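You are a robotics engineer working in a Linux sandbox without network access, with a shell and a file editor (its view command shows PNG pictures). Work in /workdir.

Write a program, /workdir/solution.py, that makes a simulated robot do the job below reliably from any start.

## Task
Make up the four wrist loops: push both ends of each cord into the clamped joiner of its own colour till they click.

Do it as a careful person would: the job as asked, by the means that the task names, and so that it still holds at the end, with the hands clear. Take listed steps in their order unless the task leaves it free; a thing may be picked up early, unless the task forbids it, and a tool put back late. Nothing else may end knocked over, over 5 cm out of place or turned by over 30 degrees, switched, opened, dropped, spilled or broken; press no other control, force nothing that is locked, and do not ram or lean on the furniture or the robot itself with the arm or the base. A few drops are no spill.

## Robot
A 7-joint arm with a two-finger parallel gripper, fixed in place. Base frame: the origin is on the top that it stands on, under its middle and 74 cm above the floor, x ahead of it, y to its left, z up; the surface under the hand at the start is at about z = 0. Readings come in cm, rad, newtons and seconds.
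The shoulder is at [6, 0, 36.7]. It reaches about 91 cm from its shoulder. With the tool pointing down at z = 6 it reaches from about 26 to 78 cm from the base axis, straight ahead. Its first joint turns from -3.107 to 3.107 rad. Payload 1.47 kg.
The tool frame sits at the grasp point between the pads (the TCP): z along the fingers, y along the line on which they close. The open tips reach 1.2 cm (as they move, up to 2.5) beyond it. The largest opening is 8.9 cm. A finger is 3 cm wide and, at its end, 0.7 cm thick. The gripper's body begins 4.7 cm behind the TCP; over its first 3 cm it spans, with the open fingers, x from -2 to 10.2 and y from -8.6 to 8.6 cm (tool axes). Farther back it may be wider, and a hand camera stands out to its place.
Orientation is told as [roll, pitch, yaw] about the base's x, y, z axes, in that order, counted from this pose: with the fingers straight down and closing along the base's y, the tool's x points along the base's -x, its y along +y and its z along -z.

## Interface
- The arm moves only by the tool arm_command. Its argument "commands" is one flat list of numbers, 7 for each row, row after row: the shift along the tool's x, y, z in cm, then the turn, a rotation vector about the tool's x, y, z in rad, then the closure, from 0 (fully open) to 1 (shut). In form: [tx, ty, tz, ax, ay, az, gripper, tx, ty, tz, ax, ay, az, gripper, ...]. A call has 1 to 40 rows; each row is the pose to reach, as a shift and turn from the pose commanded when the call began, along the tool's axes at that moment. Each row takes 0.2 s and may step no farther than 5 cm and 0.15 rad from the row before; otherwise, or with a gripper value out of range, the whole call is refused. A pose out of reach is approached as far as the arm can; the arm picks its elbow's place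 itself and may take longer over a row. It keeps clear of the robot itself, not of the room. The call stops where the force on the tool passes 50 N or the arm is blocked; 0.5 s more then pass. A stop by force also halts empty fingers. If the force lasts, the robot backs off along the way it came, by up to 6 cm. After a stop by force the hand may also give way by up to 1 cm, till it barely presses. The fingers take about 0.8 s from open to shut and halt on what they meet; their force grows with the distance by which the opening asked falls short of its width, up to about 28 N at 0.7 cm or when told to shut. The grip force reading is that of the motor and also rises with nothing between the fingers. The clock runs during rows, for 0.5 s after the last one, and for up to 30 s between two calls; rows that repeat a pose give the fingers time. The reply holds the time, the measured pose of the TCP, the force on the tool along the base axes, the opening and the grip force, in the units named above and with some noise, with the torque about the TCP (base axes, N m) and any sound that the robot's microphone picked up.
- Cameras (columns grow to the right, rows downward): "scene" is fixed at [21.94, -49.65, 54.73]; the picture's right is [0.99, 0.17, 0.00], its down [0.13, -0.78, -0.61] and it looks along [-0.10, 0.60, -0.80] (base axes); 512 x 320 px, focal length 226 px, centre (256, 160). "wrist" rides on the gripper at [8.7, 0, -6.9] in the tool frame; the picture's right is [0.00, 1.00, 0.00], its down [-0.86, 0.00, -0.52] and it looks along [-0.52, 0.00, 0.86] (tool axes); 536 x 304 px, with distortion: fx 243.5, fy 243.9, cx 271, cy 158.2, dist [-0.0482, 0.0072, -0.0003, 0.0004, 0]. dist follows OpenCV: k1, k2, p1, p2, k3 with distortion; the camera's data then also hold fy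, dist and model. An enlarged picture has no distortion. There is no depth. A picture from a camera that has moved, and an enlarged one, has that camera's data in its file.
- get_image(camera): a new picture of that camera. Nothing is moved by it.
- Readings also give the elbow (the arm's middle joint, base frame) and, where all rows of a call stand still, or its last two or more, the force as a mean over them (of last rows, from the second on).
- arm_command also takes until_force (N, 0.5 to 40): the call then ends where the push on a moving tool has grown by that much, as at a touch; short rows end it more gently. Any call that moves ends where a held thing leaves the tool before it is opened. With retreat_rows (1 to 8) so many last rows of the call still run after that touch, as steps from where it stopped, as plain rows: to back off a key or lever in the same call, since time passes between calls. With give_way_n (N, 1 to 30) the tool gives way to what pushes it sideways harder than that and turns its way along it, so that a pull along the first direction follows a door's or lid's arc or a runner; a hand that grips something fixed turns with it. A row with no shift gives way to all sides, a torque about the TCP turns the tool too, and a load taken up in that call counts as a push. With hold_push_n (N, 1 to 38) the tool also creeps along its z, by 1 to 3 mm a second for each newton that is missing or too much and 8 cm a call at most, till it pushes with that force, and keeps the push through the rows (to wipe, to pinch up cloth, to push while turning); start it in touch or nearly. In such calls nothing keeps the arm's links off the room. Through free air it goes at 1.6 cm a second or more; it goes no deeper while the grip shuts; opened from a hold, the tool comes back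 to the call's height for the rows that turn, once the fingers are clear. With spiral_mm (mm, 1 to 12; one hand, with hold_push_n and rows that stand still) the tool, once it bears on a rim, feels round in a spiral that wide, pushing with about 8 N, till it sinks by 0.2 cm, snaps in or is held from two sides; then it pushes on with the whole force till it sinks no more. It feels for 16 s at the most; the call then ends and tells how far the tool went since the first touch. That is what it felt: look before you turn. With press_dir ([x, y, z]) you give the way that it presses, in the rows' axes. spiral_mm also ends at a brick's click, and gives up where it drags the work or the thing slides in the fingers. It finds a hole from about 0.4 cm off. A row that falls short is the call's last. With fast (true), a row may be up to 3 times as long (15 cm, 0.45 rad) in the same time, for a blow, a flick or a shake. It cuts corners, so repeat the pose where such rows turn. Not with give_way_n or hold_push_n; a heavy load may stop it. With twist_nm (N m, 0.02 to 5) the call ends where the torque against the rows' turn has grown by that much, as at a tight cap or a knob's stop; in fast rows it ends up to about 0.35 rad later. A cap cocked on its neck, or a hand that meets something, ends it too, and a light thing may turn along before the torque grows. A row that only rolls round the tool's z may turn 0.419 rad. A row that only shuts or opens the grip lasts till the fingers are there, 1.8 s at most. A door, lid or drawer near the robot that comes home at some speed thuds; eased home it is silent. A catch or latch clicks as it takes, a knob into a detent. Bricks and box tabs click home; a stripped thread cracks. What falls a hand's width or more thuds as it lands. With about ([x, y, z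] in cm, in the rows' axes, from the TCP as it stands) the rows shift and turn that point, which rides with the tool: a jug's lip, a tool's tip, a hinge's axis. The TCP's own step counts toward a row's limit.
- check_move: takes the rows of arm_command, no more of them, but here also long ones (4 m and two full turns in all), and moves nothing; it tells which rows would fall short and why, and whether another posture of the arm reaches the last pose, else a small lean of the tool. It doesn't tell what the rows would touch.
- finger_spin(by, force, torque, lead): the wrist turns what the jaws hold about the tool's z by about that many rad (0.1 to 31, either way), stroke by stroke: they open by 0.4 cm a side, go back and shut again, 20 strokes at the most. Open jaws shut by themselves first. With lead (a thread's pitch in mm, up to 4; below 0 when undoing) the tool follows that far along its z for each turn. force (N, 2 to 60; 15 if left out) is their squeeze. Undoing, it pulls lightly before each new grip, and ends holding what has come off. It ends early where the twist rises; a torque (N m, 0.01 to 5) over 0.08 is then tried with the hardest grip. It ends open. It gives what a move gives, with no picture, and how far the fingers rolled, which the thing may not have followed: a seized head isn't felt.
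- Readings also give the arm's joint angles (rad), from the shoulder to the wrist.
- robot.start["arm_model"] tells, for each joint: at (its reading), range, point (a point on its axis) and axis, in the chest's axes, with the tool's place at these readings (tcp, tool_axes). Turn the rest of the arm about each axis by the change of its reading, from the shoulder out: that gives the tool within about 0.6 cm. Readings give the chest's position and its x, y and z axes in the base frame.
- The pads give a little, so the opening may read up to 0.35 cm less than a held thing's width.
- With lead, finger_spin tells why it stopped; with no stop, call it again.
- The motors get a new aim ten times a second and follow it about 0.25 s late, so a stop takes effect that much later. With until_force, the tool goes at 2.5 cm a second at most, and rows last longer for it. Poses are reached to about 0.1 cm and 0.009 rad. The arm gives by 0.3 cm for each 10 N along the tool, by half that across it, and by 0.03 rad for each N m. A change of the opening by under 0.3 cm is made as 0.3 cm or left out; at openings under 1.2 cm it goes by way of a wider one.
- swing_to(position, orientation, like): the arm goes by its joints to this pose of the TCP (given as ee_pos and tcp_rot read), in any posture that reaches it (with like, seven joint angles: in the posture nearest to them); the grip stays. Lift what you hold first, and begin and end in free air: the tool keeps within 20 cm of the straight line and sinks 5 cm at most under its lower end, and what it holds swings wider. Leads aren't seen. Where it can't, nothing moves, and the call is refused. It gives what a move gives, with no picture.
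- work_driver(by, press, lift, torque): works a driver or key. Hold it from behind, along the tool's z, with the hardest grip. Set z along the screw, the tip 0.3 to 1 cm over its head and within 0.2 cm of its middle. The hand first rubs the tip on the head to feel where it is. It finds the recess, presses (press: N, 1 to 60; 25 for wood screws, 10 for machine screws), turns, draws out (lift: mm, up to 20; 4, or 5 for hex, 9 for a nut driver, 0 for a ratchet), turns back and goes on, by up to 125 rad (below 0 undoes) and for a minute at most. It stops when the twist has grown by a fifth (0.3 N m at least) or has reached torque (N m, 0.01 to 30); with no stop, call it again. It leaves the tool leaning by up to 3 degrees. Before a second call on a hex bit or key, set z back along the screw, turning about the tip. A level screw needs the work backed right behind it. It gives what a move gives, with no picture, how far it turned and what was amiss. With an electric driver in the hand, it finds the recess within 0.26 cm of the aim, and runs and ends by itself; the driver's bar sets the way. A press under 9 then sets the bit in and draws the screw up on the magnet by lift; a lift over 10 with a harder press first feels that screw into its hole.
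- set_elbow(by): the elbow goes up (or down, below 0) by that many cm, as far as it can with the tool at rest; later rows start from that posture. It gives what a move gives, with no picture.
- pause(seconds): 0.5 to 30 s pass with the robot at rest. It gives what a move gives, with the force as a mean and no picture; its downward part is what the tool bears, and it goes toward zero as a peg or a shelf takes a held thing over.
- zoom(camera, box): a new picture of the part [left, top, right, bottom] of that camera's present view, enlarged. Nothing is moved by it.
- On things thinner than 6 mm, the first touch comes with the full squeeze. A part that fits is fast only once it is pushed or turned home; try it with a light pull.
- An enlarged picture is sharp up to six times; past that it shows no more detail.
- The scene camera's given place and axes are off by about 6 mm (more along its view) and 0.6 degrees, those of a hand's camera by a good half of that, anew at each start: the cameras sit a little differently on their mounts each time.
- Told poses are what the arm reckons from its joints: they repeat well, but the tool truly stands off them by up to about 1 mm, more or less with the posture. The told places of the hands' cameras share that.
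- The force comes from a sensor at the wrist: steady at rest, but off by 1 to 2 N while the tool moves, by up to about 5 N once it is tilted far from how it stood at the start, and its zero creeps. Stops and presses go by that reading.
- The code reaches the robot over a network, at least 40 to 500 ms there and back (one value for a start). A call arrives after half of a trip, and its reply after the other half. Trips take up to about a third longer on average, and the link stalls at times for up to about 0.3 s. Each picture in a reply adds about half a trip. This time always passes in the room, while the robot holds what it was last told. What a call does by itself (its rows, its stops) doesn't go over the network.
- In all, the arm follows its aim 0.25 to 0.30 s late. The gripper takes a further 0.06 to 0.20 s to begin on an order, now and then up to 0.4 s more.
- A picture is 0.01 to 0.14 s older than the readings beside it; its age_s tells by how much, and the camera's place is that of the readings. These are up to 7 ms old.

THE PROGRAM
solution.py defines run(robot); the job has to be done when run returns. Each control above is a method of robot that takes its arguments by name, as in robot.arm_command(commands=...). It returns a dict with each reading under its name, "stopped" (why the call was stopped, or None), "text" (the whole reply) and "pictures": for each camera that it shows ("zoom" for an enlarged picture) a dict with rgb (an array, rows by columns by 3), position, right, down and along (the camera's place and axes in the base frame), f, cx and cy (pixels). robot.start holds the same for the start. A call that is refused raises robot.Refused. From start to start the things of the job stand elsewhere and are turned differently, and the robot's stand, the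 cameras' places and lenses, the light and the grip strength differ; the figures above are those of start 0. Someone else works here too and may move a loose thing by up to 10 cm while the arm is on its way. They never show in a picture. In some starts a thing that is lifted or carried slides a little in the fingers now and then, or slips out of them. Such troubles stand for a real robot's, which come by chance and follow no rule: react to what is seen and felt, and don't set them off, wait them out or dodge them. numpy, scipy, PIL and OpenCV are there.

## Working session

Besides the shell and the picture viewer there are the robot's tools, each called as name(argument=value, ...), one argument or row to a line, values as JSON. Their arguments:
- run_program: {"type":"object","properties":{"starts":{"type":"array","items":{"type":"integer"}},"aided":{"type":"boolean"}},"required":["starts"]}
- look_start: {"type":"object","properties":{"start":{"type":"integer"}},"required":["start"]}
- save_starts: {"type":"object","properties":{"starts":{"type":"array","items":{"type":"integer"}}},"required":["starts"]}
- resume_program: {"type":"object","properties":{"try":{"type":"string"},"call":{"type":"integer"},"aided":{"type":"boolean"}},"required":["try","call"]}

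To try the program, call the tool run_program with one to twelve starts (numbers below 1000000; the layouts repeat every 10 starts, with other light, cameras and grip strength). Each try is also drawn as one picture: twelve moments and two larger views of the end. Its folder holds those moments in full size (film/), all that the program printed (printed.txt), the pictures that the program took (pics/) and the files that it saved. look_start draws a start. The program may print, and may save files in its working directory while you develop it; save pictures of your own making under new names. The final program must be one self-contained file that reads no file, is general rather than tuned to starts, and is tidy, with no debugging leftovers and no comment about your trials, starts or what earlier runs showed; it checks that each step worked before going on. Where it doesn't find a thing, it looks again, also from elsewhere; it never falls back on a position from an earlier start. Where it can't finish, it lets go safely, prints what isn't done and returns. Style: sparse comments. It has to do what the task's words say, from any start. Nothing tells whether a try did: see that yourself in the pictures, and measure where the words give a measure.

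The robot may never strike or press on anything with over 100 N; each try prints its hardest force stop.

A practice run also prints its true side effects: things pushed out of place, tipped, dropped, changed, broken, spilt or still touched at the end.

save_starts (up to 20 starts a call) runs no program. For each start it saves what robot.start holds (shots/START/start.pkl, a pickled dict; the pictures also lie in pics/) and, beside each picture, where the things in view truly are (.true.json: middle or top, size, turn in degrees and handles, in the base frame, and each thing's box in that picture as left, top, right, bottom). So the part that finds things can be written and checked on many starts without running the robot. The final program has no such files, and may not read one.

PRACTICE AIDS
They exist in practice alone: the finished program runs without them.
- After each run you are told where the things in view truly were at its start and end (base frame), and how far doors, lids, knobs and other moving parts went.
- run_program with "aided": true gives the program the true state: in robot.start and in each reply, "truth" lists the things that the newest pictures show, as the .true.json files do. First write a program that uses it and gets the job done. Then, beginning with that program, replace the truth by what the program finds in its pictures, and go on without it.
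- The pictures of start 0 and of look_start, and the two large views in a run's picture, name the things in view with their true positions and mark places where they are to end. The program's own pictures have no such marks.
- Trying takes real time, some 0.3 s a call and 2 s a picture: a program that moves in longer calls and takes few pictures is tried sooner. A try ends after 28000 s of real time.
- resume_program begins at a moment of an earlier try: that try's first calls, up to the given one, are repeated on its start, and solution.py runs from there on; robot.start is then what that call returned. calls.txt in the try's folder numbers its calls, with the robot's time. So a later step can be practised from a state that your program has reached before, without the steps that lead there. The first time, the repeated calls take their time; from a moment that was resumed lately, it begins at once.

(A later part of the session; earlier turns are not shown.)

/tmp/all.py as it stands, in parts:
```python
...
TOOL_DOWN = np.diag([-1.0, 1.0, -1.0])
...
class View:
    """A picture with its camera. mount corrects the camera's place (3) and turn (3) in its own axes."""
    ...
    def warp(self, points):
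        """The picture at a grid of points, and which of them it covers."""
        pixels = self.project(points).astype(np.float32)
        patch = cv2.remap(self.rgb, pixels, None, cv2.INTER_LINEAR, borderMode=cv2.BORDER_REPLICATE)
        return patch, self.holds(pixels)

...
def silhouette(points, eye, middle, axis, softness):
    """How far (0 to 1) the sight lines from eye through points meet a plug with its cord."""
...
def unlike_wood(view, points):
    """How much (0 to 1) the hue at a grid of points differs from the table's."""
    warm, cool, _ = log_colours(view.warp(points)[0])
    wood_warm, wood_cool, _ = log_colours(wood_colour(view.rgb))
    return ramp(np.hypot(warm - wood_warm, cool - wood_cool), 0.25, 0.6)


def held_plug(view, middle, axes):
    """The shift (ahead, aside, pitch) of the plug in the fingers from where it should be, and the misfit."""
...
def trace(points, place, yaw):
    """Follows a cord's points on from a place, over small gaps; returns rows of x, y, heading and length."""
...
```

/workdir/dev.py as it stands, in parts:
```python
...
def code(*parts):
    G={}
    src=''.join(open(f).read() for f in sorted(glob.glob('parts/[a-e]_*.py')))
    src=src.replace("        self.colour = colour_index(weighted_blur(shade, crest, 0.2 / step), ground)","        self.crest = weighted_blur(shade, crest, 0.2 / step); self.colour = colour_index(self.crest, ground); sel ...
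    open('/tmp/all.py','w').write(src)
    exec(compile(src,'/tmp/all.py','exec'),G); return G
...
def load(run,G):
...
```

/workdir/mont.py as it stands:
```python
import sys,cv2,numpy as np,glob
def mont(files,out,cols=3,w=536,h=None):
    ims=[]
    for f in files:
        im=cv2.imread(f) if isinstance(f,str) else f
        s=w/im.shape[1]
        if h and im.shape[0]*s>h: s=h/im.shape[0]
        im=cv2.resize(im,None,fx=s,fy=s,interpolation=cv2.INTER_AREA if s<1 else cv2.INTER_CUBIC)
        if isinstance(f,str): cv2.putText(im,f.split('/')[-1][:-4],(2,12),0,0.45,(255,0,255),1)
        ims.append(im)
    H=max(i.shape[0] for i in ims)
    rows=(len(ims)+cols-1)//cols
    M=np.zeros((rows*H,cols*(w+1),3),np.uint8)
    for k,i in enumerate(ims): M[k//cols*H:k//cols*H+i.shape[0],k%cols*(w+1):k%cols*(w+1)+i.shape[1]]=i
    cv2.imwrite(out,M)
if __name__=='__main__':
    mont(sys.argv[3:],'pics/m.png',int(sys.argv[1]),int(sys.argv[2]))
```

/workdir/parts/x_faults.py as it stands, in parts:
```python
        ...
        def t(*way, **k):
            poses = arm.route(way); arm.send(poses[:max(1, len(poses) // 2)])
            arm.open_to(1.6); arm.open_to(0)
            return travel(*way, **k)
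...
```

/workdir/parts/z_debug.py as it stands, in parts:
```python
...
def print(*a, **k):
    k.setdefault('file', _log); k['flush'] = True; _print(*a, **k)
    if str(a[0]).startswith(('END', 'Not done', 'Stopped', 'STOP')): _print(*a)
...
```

View /workdir/pics/m.png

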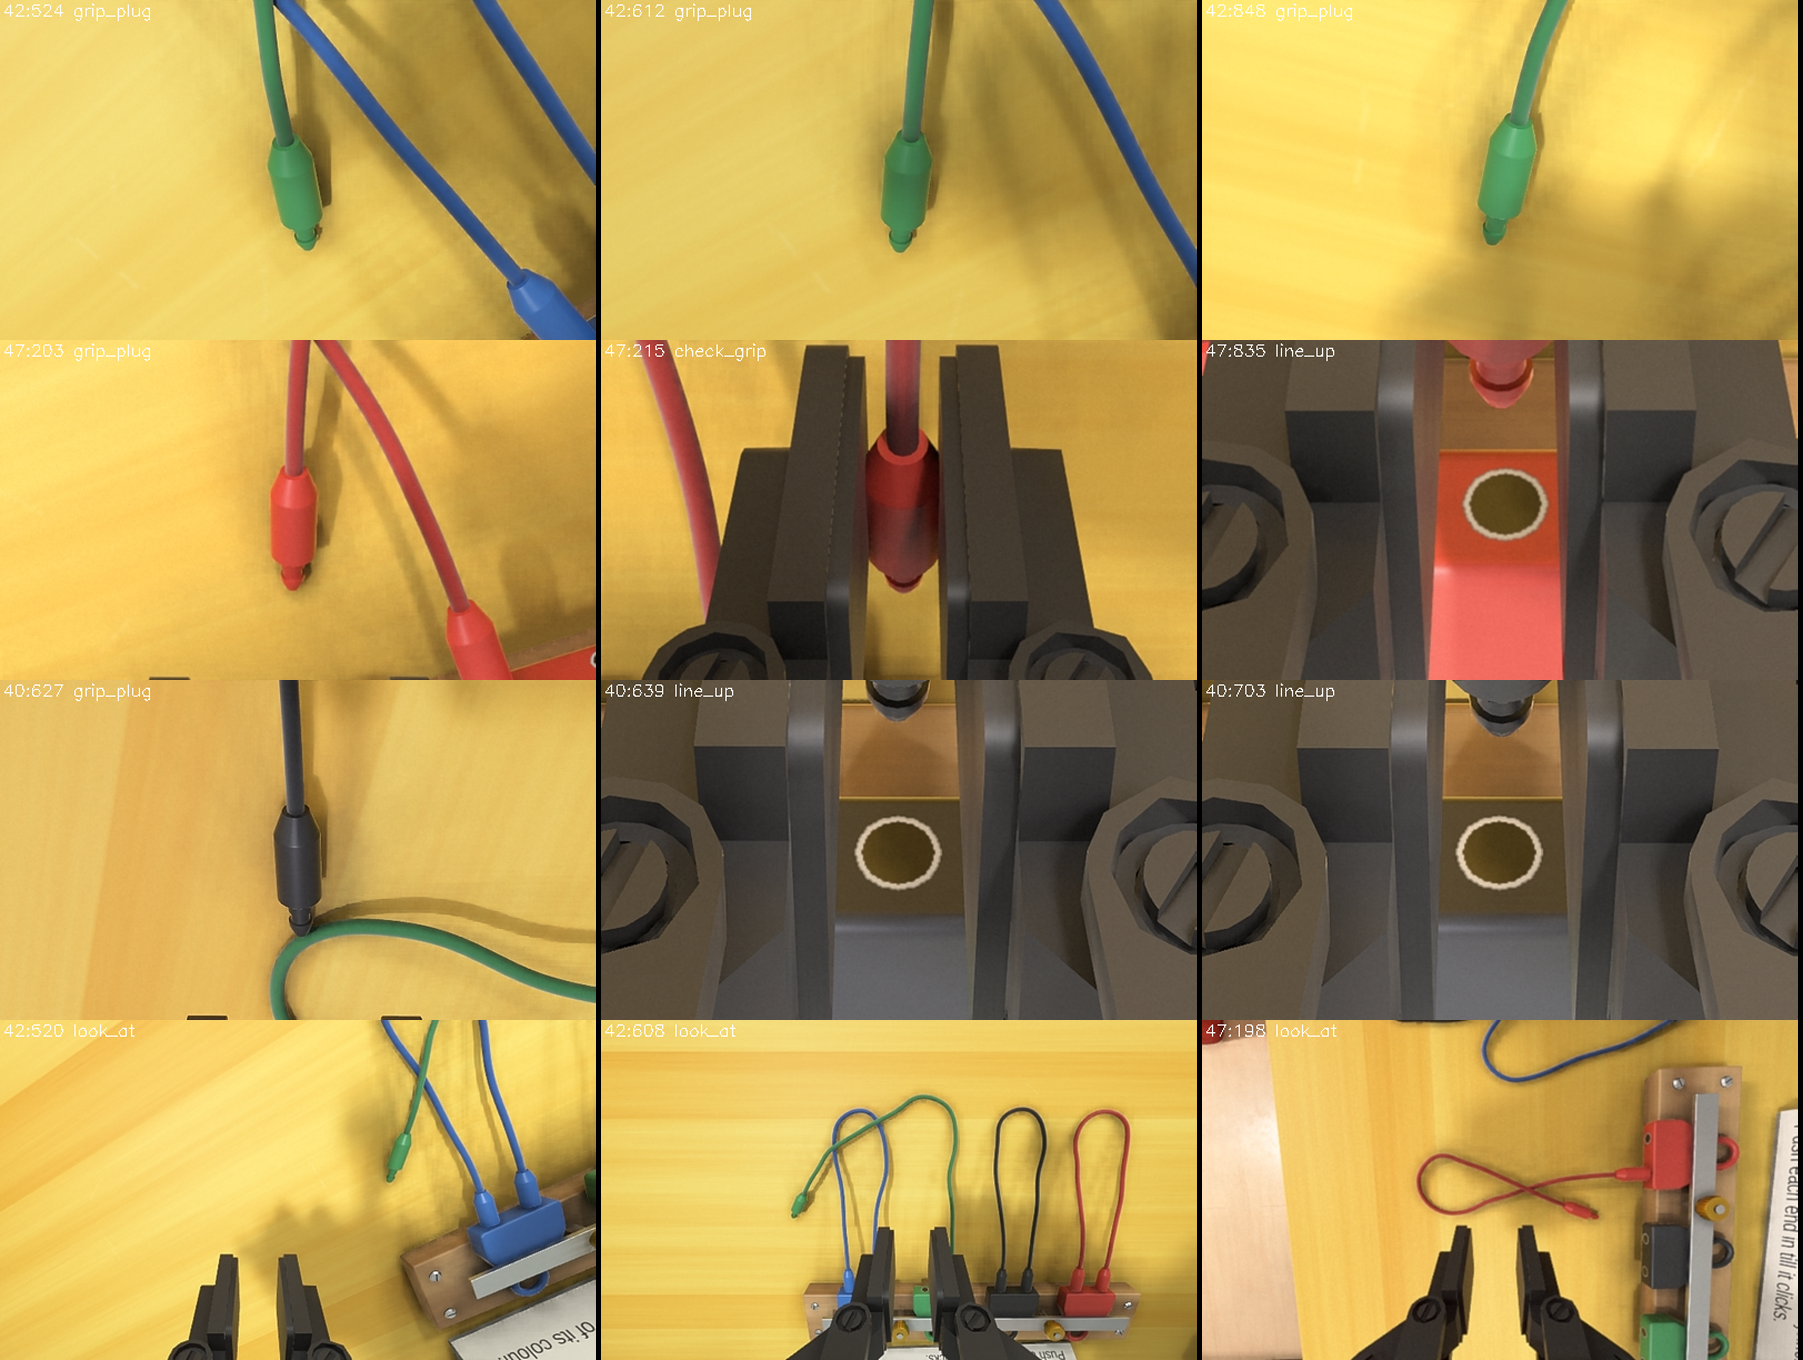

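```bash
cd /workdir && cat > hp.py <<'EOF'
# collects held-plug close-ups with the tool pose and the outcome of the press
from dev import *
import re
G=code(); globals().update(G)
out=[]
for run in sorted(glob.glob('runs/02[1-9]_start*'))+sorted(glob.glob('runs/0[3-9]?_start*')):
    run=run[5:]
    try: D=load(run,G)
    except Exception as e: print(run,e); continue
    L=open(f'runs/{run}/log.txt').read().split('\n'); T={}
    for l in open(f'runs/{run}/trace.txt'):
        m=re.match(r'(\d+) [\d.]+ \S+ (\[.*?\]) (\[.*?\])',l)
        if m: T[int(m[1])]=(np.array(eval(m[2])),np.array(eval(m[3])))
    for i,l in enumerate(L):
        m=re.match(r'\[(\d+)-(\d+)\] check_grip \(\[(.*?)\]\) -> (.*)',l)
        if not m: continue
        n=int(m[2]); mid=np.array(m[3].split(),float); p,r=T[max(k for k in T if k<n)]
        res='-'
        for l2 in L[i+1:i+5]:
            if l2.startswith('INJECT'): res='inj'; break
            mm=re.search(r'\] press .*-> \((\w+) ',l2)
            if mm: res=mm[1]; break
            if l2.startswith('=='): break
        v=D['views'][n]; v.truth=None
        out.append(dict(run=run,n=n,mid=mid,p=p,axes=Rotation.from_euler('xyz',r).as_matrix()@TOOL_DOWN,res=res,view={k:(np.uint8(x) if k=='rgb' else x) for k,x in v.__dict__.items()}))
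pickle.dump(out,open('held.pkl','wb')); print(len(out))
EOF
python3 hp.py; cat > hp2.py <<'EOF'
from dev import *
G=code(); globals().update(G)
H=pickle.load(open('held.pkl','rb'))
for h in H:
    v=View.__new__(View); v.__dict__.update(h['view']); v.rgb=np.float32(v.rgb); h['v']=v
if __name__=='__main__':
    R=[]
    for h in H:
        c,m=held_plug(h['v'],h['p']+h['axes']@h['mid'],h['axes']); R.append([*c,m])
        if h['res']!='True' or abs(c[2])>0.1: print(h['run'],h['n'],h['res'],c,round(m,3))
    R=np.array(R); ok=np.array([h['res']=='True' for h in H]); print(np.percentile(R[ok],[0,5,25,50,75,95,100],axis=0).round(3))
EOF
python3 hp2.py
```

```text
Traceback (most recent call last):
  File "/workdir/hp.py", line 10, in <module>
    L=open(f'runs/{run}/log.txt').read().split('\n'); T={}
      ~~~~^^^^^^^^^^^^^^^^^^^^^^^
FileNotFoundError: [Errno 2] No such file or directory: 'runs/021_start40/log.txt'
Traceback (most recent call last):
  File "/workdir/hp2.py", line 3, in <module>
    H=pickle.load(open('held.pkl','rb'))
                  ~~~~^^^^^^^^^^^^^^^^^
FileNotFoundError: [Errno 2] No such file or directory: 'held.pkl'
```

```bash
cd /workdir && ls runs/021_start40 runs/022_start41; sed -i "s|L=open(f'runs/{run}/log.txt').read()|L=open((glob.glob(f'runs/{run}/log.txt')+[f'runs/{run}/printed.txt'])[0]).read()|" hp.py && python3 hp.py && python3 hp2.py
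```

```text
runs/021_start40:
calls.txt
dbg.pkl
film
film.png
pics
printed.txt
solution.py
trace.txt

runs/022_start41:
calls.txt
dbg.pkl
film
film.png
log.txt
pics
printed.txt
solution.py
trace.txt
230
021_start43 206 True [-0.04  0.    0.11] 0.03
021_start48 110 - [-0.17  0.    0.21] 0.051
022_start41 63 inj [-0.01 -0.02  0.01] 0.009
022_start41 262 inj [-0.02 -0.04  0.03] 0.008
022_start41 359 inj [ 0.05 -0.03 -0.03] 0.029
022_start42 74 inj [0.07 0.08 0.04] 0.017
022_start42 258 inj [0.08 0.07 0.03] 0.013
022_start42 351 inj [0.12 0.07 0.01] 0.013
022_start43 80 inj [0.02 0.03 0.02] 0.009
022_start43 480 inj [ 0.09  0.06 -0.01] 0.02
022_start43 674 inj [-0.01  0.08  0.01] 0.013
022_start43 712 True [-0.16  0.05  0.15] 0.034
022_start44 64 inj [-0.01  0.05  0.04] 0.011
022_start44 305 inj [0.04 0.03 0.06] 0.009
022_start44 562 inj [ 0.09  0.05 -0.05] 0.011
022_start46 84 inj [ 0.04 -0.07  0.05] 0.014
022_start46 278 inj [-0.04 -0.04  0.03] 0.009
022_start46 359 inj [-0.04 -0.04  0.01] 0.011
022_start48 69 inj [0.   0.06 0.01] 0.01
022_start48 270 inj [0.05 0.07 0.04] 0.017
022_start48 400 inj [ 0.03  0.04 -0.02] 0.024
023_start40 67 inj [0.02 0.   0.02] 0.009
023_start40 257 inj [ 0.02 -0.01  0.04] 0.009
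023_start40 381 inj [ 0.05  0.03 -0.  ] 0.021
023_start40 637 False [-0.06 -0.02 -0.16] 0.015
023_start40 701 False [ 0.08  0.   -0.13] 0.023
023_start41 69 inj [-0.03 -0.02  0.01] 0.009
023_start41 287 inj [ 0.02 -0.01  0.03] 0.01
023_start41 387 inj [-0.02  0.07 -0.06] 0.033
023_start42 72 inj [0.04 0.1  0.05] 0.028
023_start42 265 inj [0.03 0.11 0.03] 0.036
023_start42 363 inj [0.15 0.09 0.01] 0.022
023_start42 535 False [ 0.01  0.06 -0.18] 0.054
023_start42 625 False [ 0.05  0.07 -0.15] 0.065
023_start42 721 - [0.83 0.   0.23] 0.16
023_start42 857 False [ 0.09  0.1  -0.12] 0.049
023_start43 73 inj [-0.04  0.08  0.02] 0.011
023_start43 257 inj [ 0.    0.05 -0.  ] 0.008
023_start43 349 inj [ 0.09  0.05 -0.  ] 0.021
023_start44 64 inj [-0.03  0.06  0.06] 0.01
023_start44 453 inj [ 0.02  0.04 -0.01] 0.012
023_start44 497 inj [ 0.05  0.06 -0.01] 0.021
023_start44 529 True [-0.18  0.07  0.13] 0.05
023_start44 635 True [0.03 0.04 0.14] 0.009
023_start45 65 inj [ 0.02 -0.03  0.03] 0.007
023_start45 252 inj [ 0.17 -0.   -0.01] 0.025
023_start45 346 inj [ 0.12 -0.02  0.01] 0.012
023_start46 72 inj [ 0.01 -0.04  0.03] 0.008
023_start46 280 inj [-0.02 -0.02  0.02] 0.009
023_start46 450 inj [ 0.02 -0.01 -0.03] 0.021
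023_start47 62 inj [0.14 0.05 0.04] 0.008
023_start47 215 False [ 0.14  0.03 -0.17] 0.035
023_start47 352 inj [0.05 0.03 0.04] 0.008
023_start47 514 inj [ 0.13  0.03 -0.01] 0.02
023_start47 612 - [-0.29  0.03  0.28] 0.05
023_start47 833 False [ 0.1   0.06 -0.07] 0.008
023_start47 896 False [ 0.15  0.04 -0.09] 0.017
023_start48 73 inj [-0.05  0.04  0.02] 0.008
023_start48 261 inj [0.08 0.05 0.04] 0.009
023_start48 405 inj [ 0.09  0.04 -0.01] 0.025
023_start49 71 inj [ 0.04 -0.02  0.03] 0.007
023_start49 328 inj [0.06 0.   0.05] 0.008
023_start49 404 inj [-0.01  0.01  0.01] 0.01
[[-0.18 -0.09 -0.08  0.01]
 [-0.07 -0.07 -0.03  0.01]
 [-0.01 -0.02 -0.    0.01]
 [ 0.03  0.03  0.01  0.01]
 [ 0.08  0.06  0.03  0.02]
 [ 0.14  0.08  0.06  0.03]
 [ 0.2   0.11  0.15  0.05]]
```

```bash
cd /workdir && cat > /tmp/a.py <<'EOF'
from dev import *
G=code(); globals().update(G)
D=load('023_start42',G)
for n in (316,524,535,537):
    print(n,[t for t in D['views'][n].truth if 'green' in str(t)])
EOF
PYTHONPATH=. python3 /tmp/a.py
```

```text
Traceback (most recent call last):
  File "/tmp/a.py", line 1, in <module>
    from dev import *
  File "/workdir/dev.py", line 1, in <module>
    import pickle,sys,glob,time,cv2,numpy as np
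ModuleNotFoundError: No module named 'cv2'
```

```bash
cd /workdir && cp /tmp/a.py t_tmp.py && python3 t_tmp.py
```

```text
316 [{'name': 'green loop cord', 'centre': [49.6, -21.9, 0.9], 'corners': [[44.5, -25.1, 0.5], [47.3, -27.2, 0.2], [61.1, -22.9, 0.5], [46.8, -10.9, 2.9]], 'top_z': 3.0}, {'name': 'green cord end', 'centre': [46.7, -9.3, 3.0], 'size': [1.0, 1.0, 3.5], 'yaw': 4.0, 'tilt': 90, 'foot_top_z': [2.5, 3.5]}, {'name': 'green cord end', 'centre': [62.7, -22.6, 0.5], 'size': [1.0, 1.0, 3.5], 'yaw': -81.0, 'tilt': 90, 'foot_top_z': [0.0, 1.1]}]
524 [{'name': 'green loop cord', 'centre': [50.7, -13.9, 1.3], 'corners': [[47.0, -18.9, 0.3], [50.3, -20.1, 0.3], [59.2, -8.9, 1.2], [46.4, -4.5, 2.9]], 'top_z': 2.9}, {'name': 'green cord end', 'centre': [46.3, -2.9, 3.0], 'size': [1.0, 1.0, 3.5], 'yaw': 4.0, 'tilt': 90, 'foot_top_z': [2.4, 3.5]}, {'name': 'green cord end', 'centre': [59.9, -7.5, 0.7], 'size': [1.0, 1.0, 3.5], 'yaw': -28.0, 'tilt': 72, 'foot_top_z': [-0.3, 1.8]}]
535 [{'name': 'green loop cord', 'centre': [47.1, -15.0, 2.1], 'corners': [[44.2, -20.4, 0.2], [48.7, -20.5, 1.6], [46.4, -4.5, 2.9], [46.4, -4.5, 2.9]], 'top_z': 4.1}, {'name': 'green cord end', 'centre': [46.3, -2.9, 2.9], 'size': [1.0, 1.0, 3.5], 'yaw': 4.0, 'tilt': 90, 'foot_top_z': [2.4, 3.5]}, {'name': 'green cord end', 'centre': [49.2, -9.1, 3.1], 'size': [1.0, 1.0, 3.5], 'yaw': 4.0, 'tilt': 72, 'foot_top_z': [2.1, 4.1]}]
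537 [{'name': 'green loop cord', 'centre': [47.0, -13.5, 2.0], 'corners': [[44.3, -19.5, 0.2], [47.2, -19.9, 0.6], [49.2, -7.1, 3.7], [46.4, -4.5, 2.9]], 'top_z': 4.2}, {'name': 'green cord end', 'centre': [46.3, -2.9, 2.9], 'size': [1.0, 1.0, 3.5], 'yaw': 4.0, 'tilt': 90, 'foot_top_z': [2.4, 3.5]}, {'name': 'green cord end', 'centre': [49.1, -5.5, 3.2], 'size': [1.0, 1.0, 3.5], 'yaw': 4.0, 'tilt': 72, 'foot_top_z': [2.2, 4.2]}]
```

```bash
cd /workdir && python3 - <<'EOF'
s=open('hp.py').read()
s=s.replace("v=D['views'][n]; v.truth=None","v=D['views'][n]; ax=Rotation.from_euler('xyz',r).as_matrix()@TOOL_DOWN; E=[t for t in (v.truth or []) if t['name'].endswith('cord end')]; tr=min(E,key=lambda t:np.linalg.norm(t['centre']-(p+ax@mid))) if E else None; v.truth=None")
s=s.replace("res=res,","res=res,truth=tr,")
open('hp.py','w').write(s)
s=open('hp2.py').read()
s=s[:s.index("if __name__")]+'''if __name__=='__main__':
    R=[]
    for h in H:
        e=h['p']+h['axes']@h['mid']; t=h['truth']
        c,m=held_plug(h['v'],e,h['axes']); d=(np.array(t['centre'])-e)@h['axes']*[-1,1,-1]; R.append([*c,m,*d,t['tilt']])
        if t['tilt']<87 or t['tilt']>92 or abs(c[2])>0.08 or h['res']=='False': print(h['run'],h['n'],h['res'],c,round(m,3),'true',d,t['tilt'],round(np.radians(90-t['tilt']),2),np.round(h['axes'][2,0],2))
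    R=np.array(R); ok=R[:,-1]>=88; print(np.percentile(R[ok],[0,5,25,50,75,95,100],axis=0).round(3))
'''
open('hp2.py','w').write(s)
EOF
python3 hp.py && python3 hp2.py
```

```text
230
021_start43 206 True [-0.04  0.    0.11] 0.03 true [-0.12  0.04 -0.01] 93 -0.05 -0.0
021_start44 301 True [0.   0.06 0.01] 0.027 true [ 0.06  0.   -0.07] 93 -0.05 -0.0
021_start47 64 True [-0.02  0.07  0.06] 0.014 true [ 0.03 -0.02 -0.01] 93 -0.05 0.0
021_start48 110 - [-0.17  0.    0.21] 0.051 true [-0.    0.04 -0.02] 90 0.0 0.0
022_start43 712 True [-0.16  0.05  0.15] 0.034 true [-0.03 -0.03  0.03] 90 0.0 0.0
022_start44 208 True [ 0.13  0.04 -0.08] 0.011 true [ 0.09 -0.07  0.11] 83 0.12 0.0
023_start40 637 False [-0.06 -0.02 -0.16] 0.015 true [-0.22 -0.01  0.13] 80 0.17 0.0
023_start40 701 False [ 0.08  0.   -0.13] 0.023 true [-0.01  0.01  0.15] 80 0.17 -0.0
023_start42 535 False [ 0.01  0.06 -0.18] 0.054 true [-0.12 -0.02  0.23] 72 0.31 0.0
023_start42 625 False [ 0.05  0.07 -0.15] 0.065 true [-0.03 -0.09  0.23] 73 0.3 0.0
023_start42 721 - [0.83 0.   0.23] 0.16 true [ 0.72 -0.02  0.28] 73 0.3 0.0
023_start42 857 False [ 0.09  0.1  -0.12] 0.049 true [ 0.03 -0.07  0.22] 77 0.23 0.0
023_start43 191 True [-0.03  0.07 -0.04] 0.008 true [-0.06  0.04  0.05] 86 0.07 0.0
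023_start44 529 True [-0.18  0.07  0.13] 0.05 true [0.11 0.01 0.02] 90 0.0 0.0
023_start44 635 True [0.03 0.04 0.14] 0.009 true [ 0.02 -0.02  0.15] 94 -0.07 0.0
023_start47 215 False [ 0.14  0.03 -0.17] 0.035 true [-0.06 -0.07  0.16] 76 0.24 -0.0
023_start47 570 True [ 0.13  0.07 -0.07] 0.019 true [-0.05 -0.03  0.04] 85 0.09 -0.0
023_start47 612 - [-0.29  0.03  0.28] 0.05 true [-0.08 -0.01  0.08] 93 -0.05 0.0
023_start47 833 False [ 0.1   0.06 -0.07] 0.008 true [-0.09 -0.01  0.15] 84 0.1 0.0
023_start47 896 False [ 0.15  0.04 -0.09] 0.017 true [-0.07 -0.    0.13] 81 0.16 -0.0
023_start48 125 True [-0.09  0.01  0.08] 0.019 true [-0.02 -0.02 -0.  ] 90 0.0 -0.0
023_start49 658 True [ 0.16  0.03 -0.08] 0.017 true [-0.01  0.09  0.03] 82 0.14 0.0
[[-0.29 -0.09 -0.06  0.01 -0.21 -0.14 -0.11 88.  ]
 [-0.07 -0.07 -0.03  0.01 -0.13 -0.09 -0.07 90.  ]
 [-0.01 -0.02 -0.    0.01 -0.06 -0.04 -0.02 90.  ]
 [ 0.03  0.03  0.02  0.01 -0.01 -0.02  0.02 90.  ]
 [ 0.07  0.06  0.03  0.02  0.02  0.02  0.05 90.  ]
 [ 0.14  0.08  0.06  0.03  0.08  0.06  0.11 91.  ]
 [ 0.2   0.11  0.28  0.05  0.22  0.09  0.15 94.  ]]
```

```bash
cd /workdir && cat > hp3.py <<'EOF'
from hp2 import *
def show(h,poses):
    v=h['v']; axes=h['axes']; middle=h['p']+axes@h['mid']
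    axis, aside, up = (axes * [-1, 1, -1]).T
    across, ahead = np.meshgrid(np.arange(-0.9, 0.91, 0.01), np.arange(-3.2, 3.0, 0.01))
    pts = middle + ahead[..., None] * axis + across[..., None] * aside
    im=np.ascontiguousarray(np.uint8(v.warp(pts)[0])[...,::-1]); m=np.ascontiguousarray(np.uint8(255*unlike_wood(v,pts))[...,None].repeat(3,2))
    for (a,s,u,p),col in poses:
        sil=silhouette(pts.reshape(-1,3),v.position,middle+a*axis+s*aside+u*up,axis*np.cos(p)+up*np.sin(p),0.01).reshape(ahead.shape)>0.5
        e=cv2.morphologyEx(np.uint8(sil),cv2.MORPH_GRADIENT,np.ones((2,2),np.uint8))>0
        im[e]=col; m[e]=col
    cv2.putText(im,'%s:%d'%(h['run'][1:3]+h['run'][-2:],h['n']),(2,14),0,.5,(255,255,255),1)
    return np.hstack([im,m])
if __name__=='__main__':
    ims=[]
    for a in sys.argv[1:]:
        r,n=a.split(':'); h=[h for h in H if h['run'][1:3]+h['run'][-2:]==r and h['n']==int(n)][0]
        e=h['p']+h['axes']@h['mid']; t=h['truth']; d=(np.array(t['centre'])-e)@h['axes']*[-1,1,-1]
        c,m=held_plug(h['v'],e,h['axes'])
        ims.append(show(h,[((c[0],c[1],0,c[2]) if len(c)==3 else c,(0,0,255))]))
    mont(ims,'pics/m.png',5,362,620)
EOF
python3 hp3.py 2342:316 2342:535 2342:857 2347:215 2340:637 2148:110 2243:712 2344:529 2347:612 2344:635
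```

```text
(no output)
```

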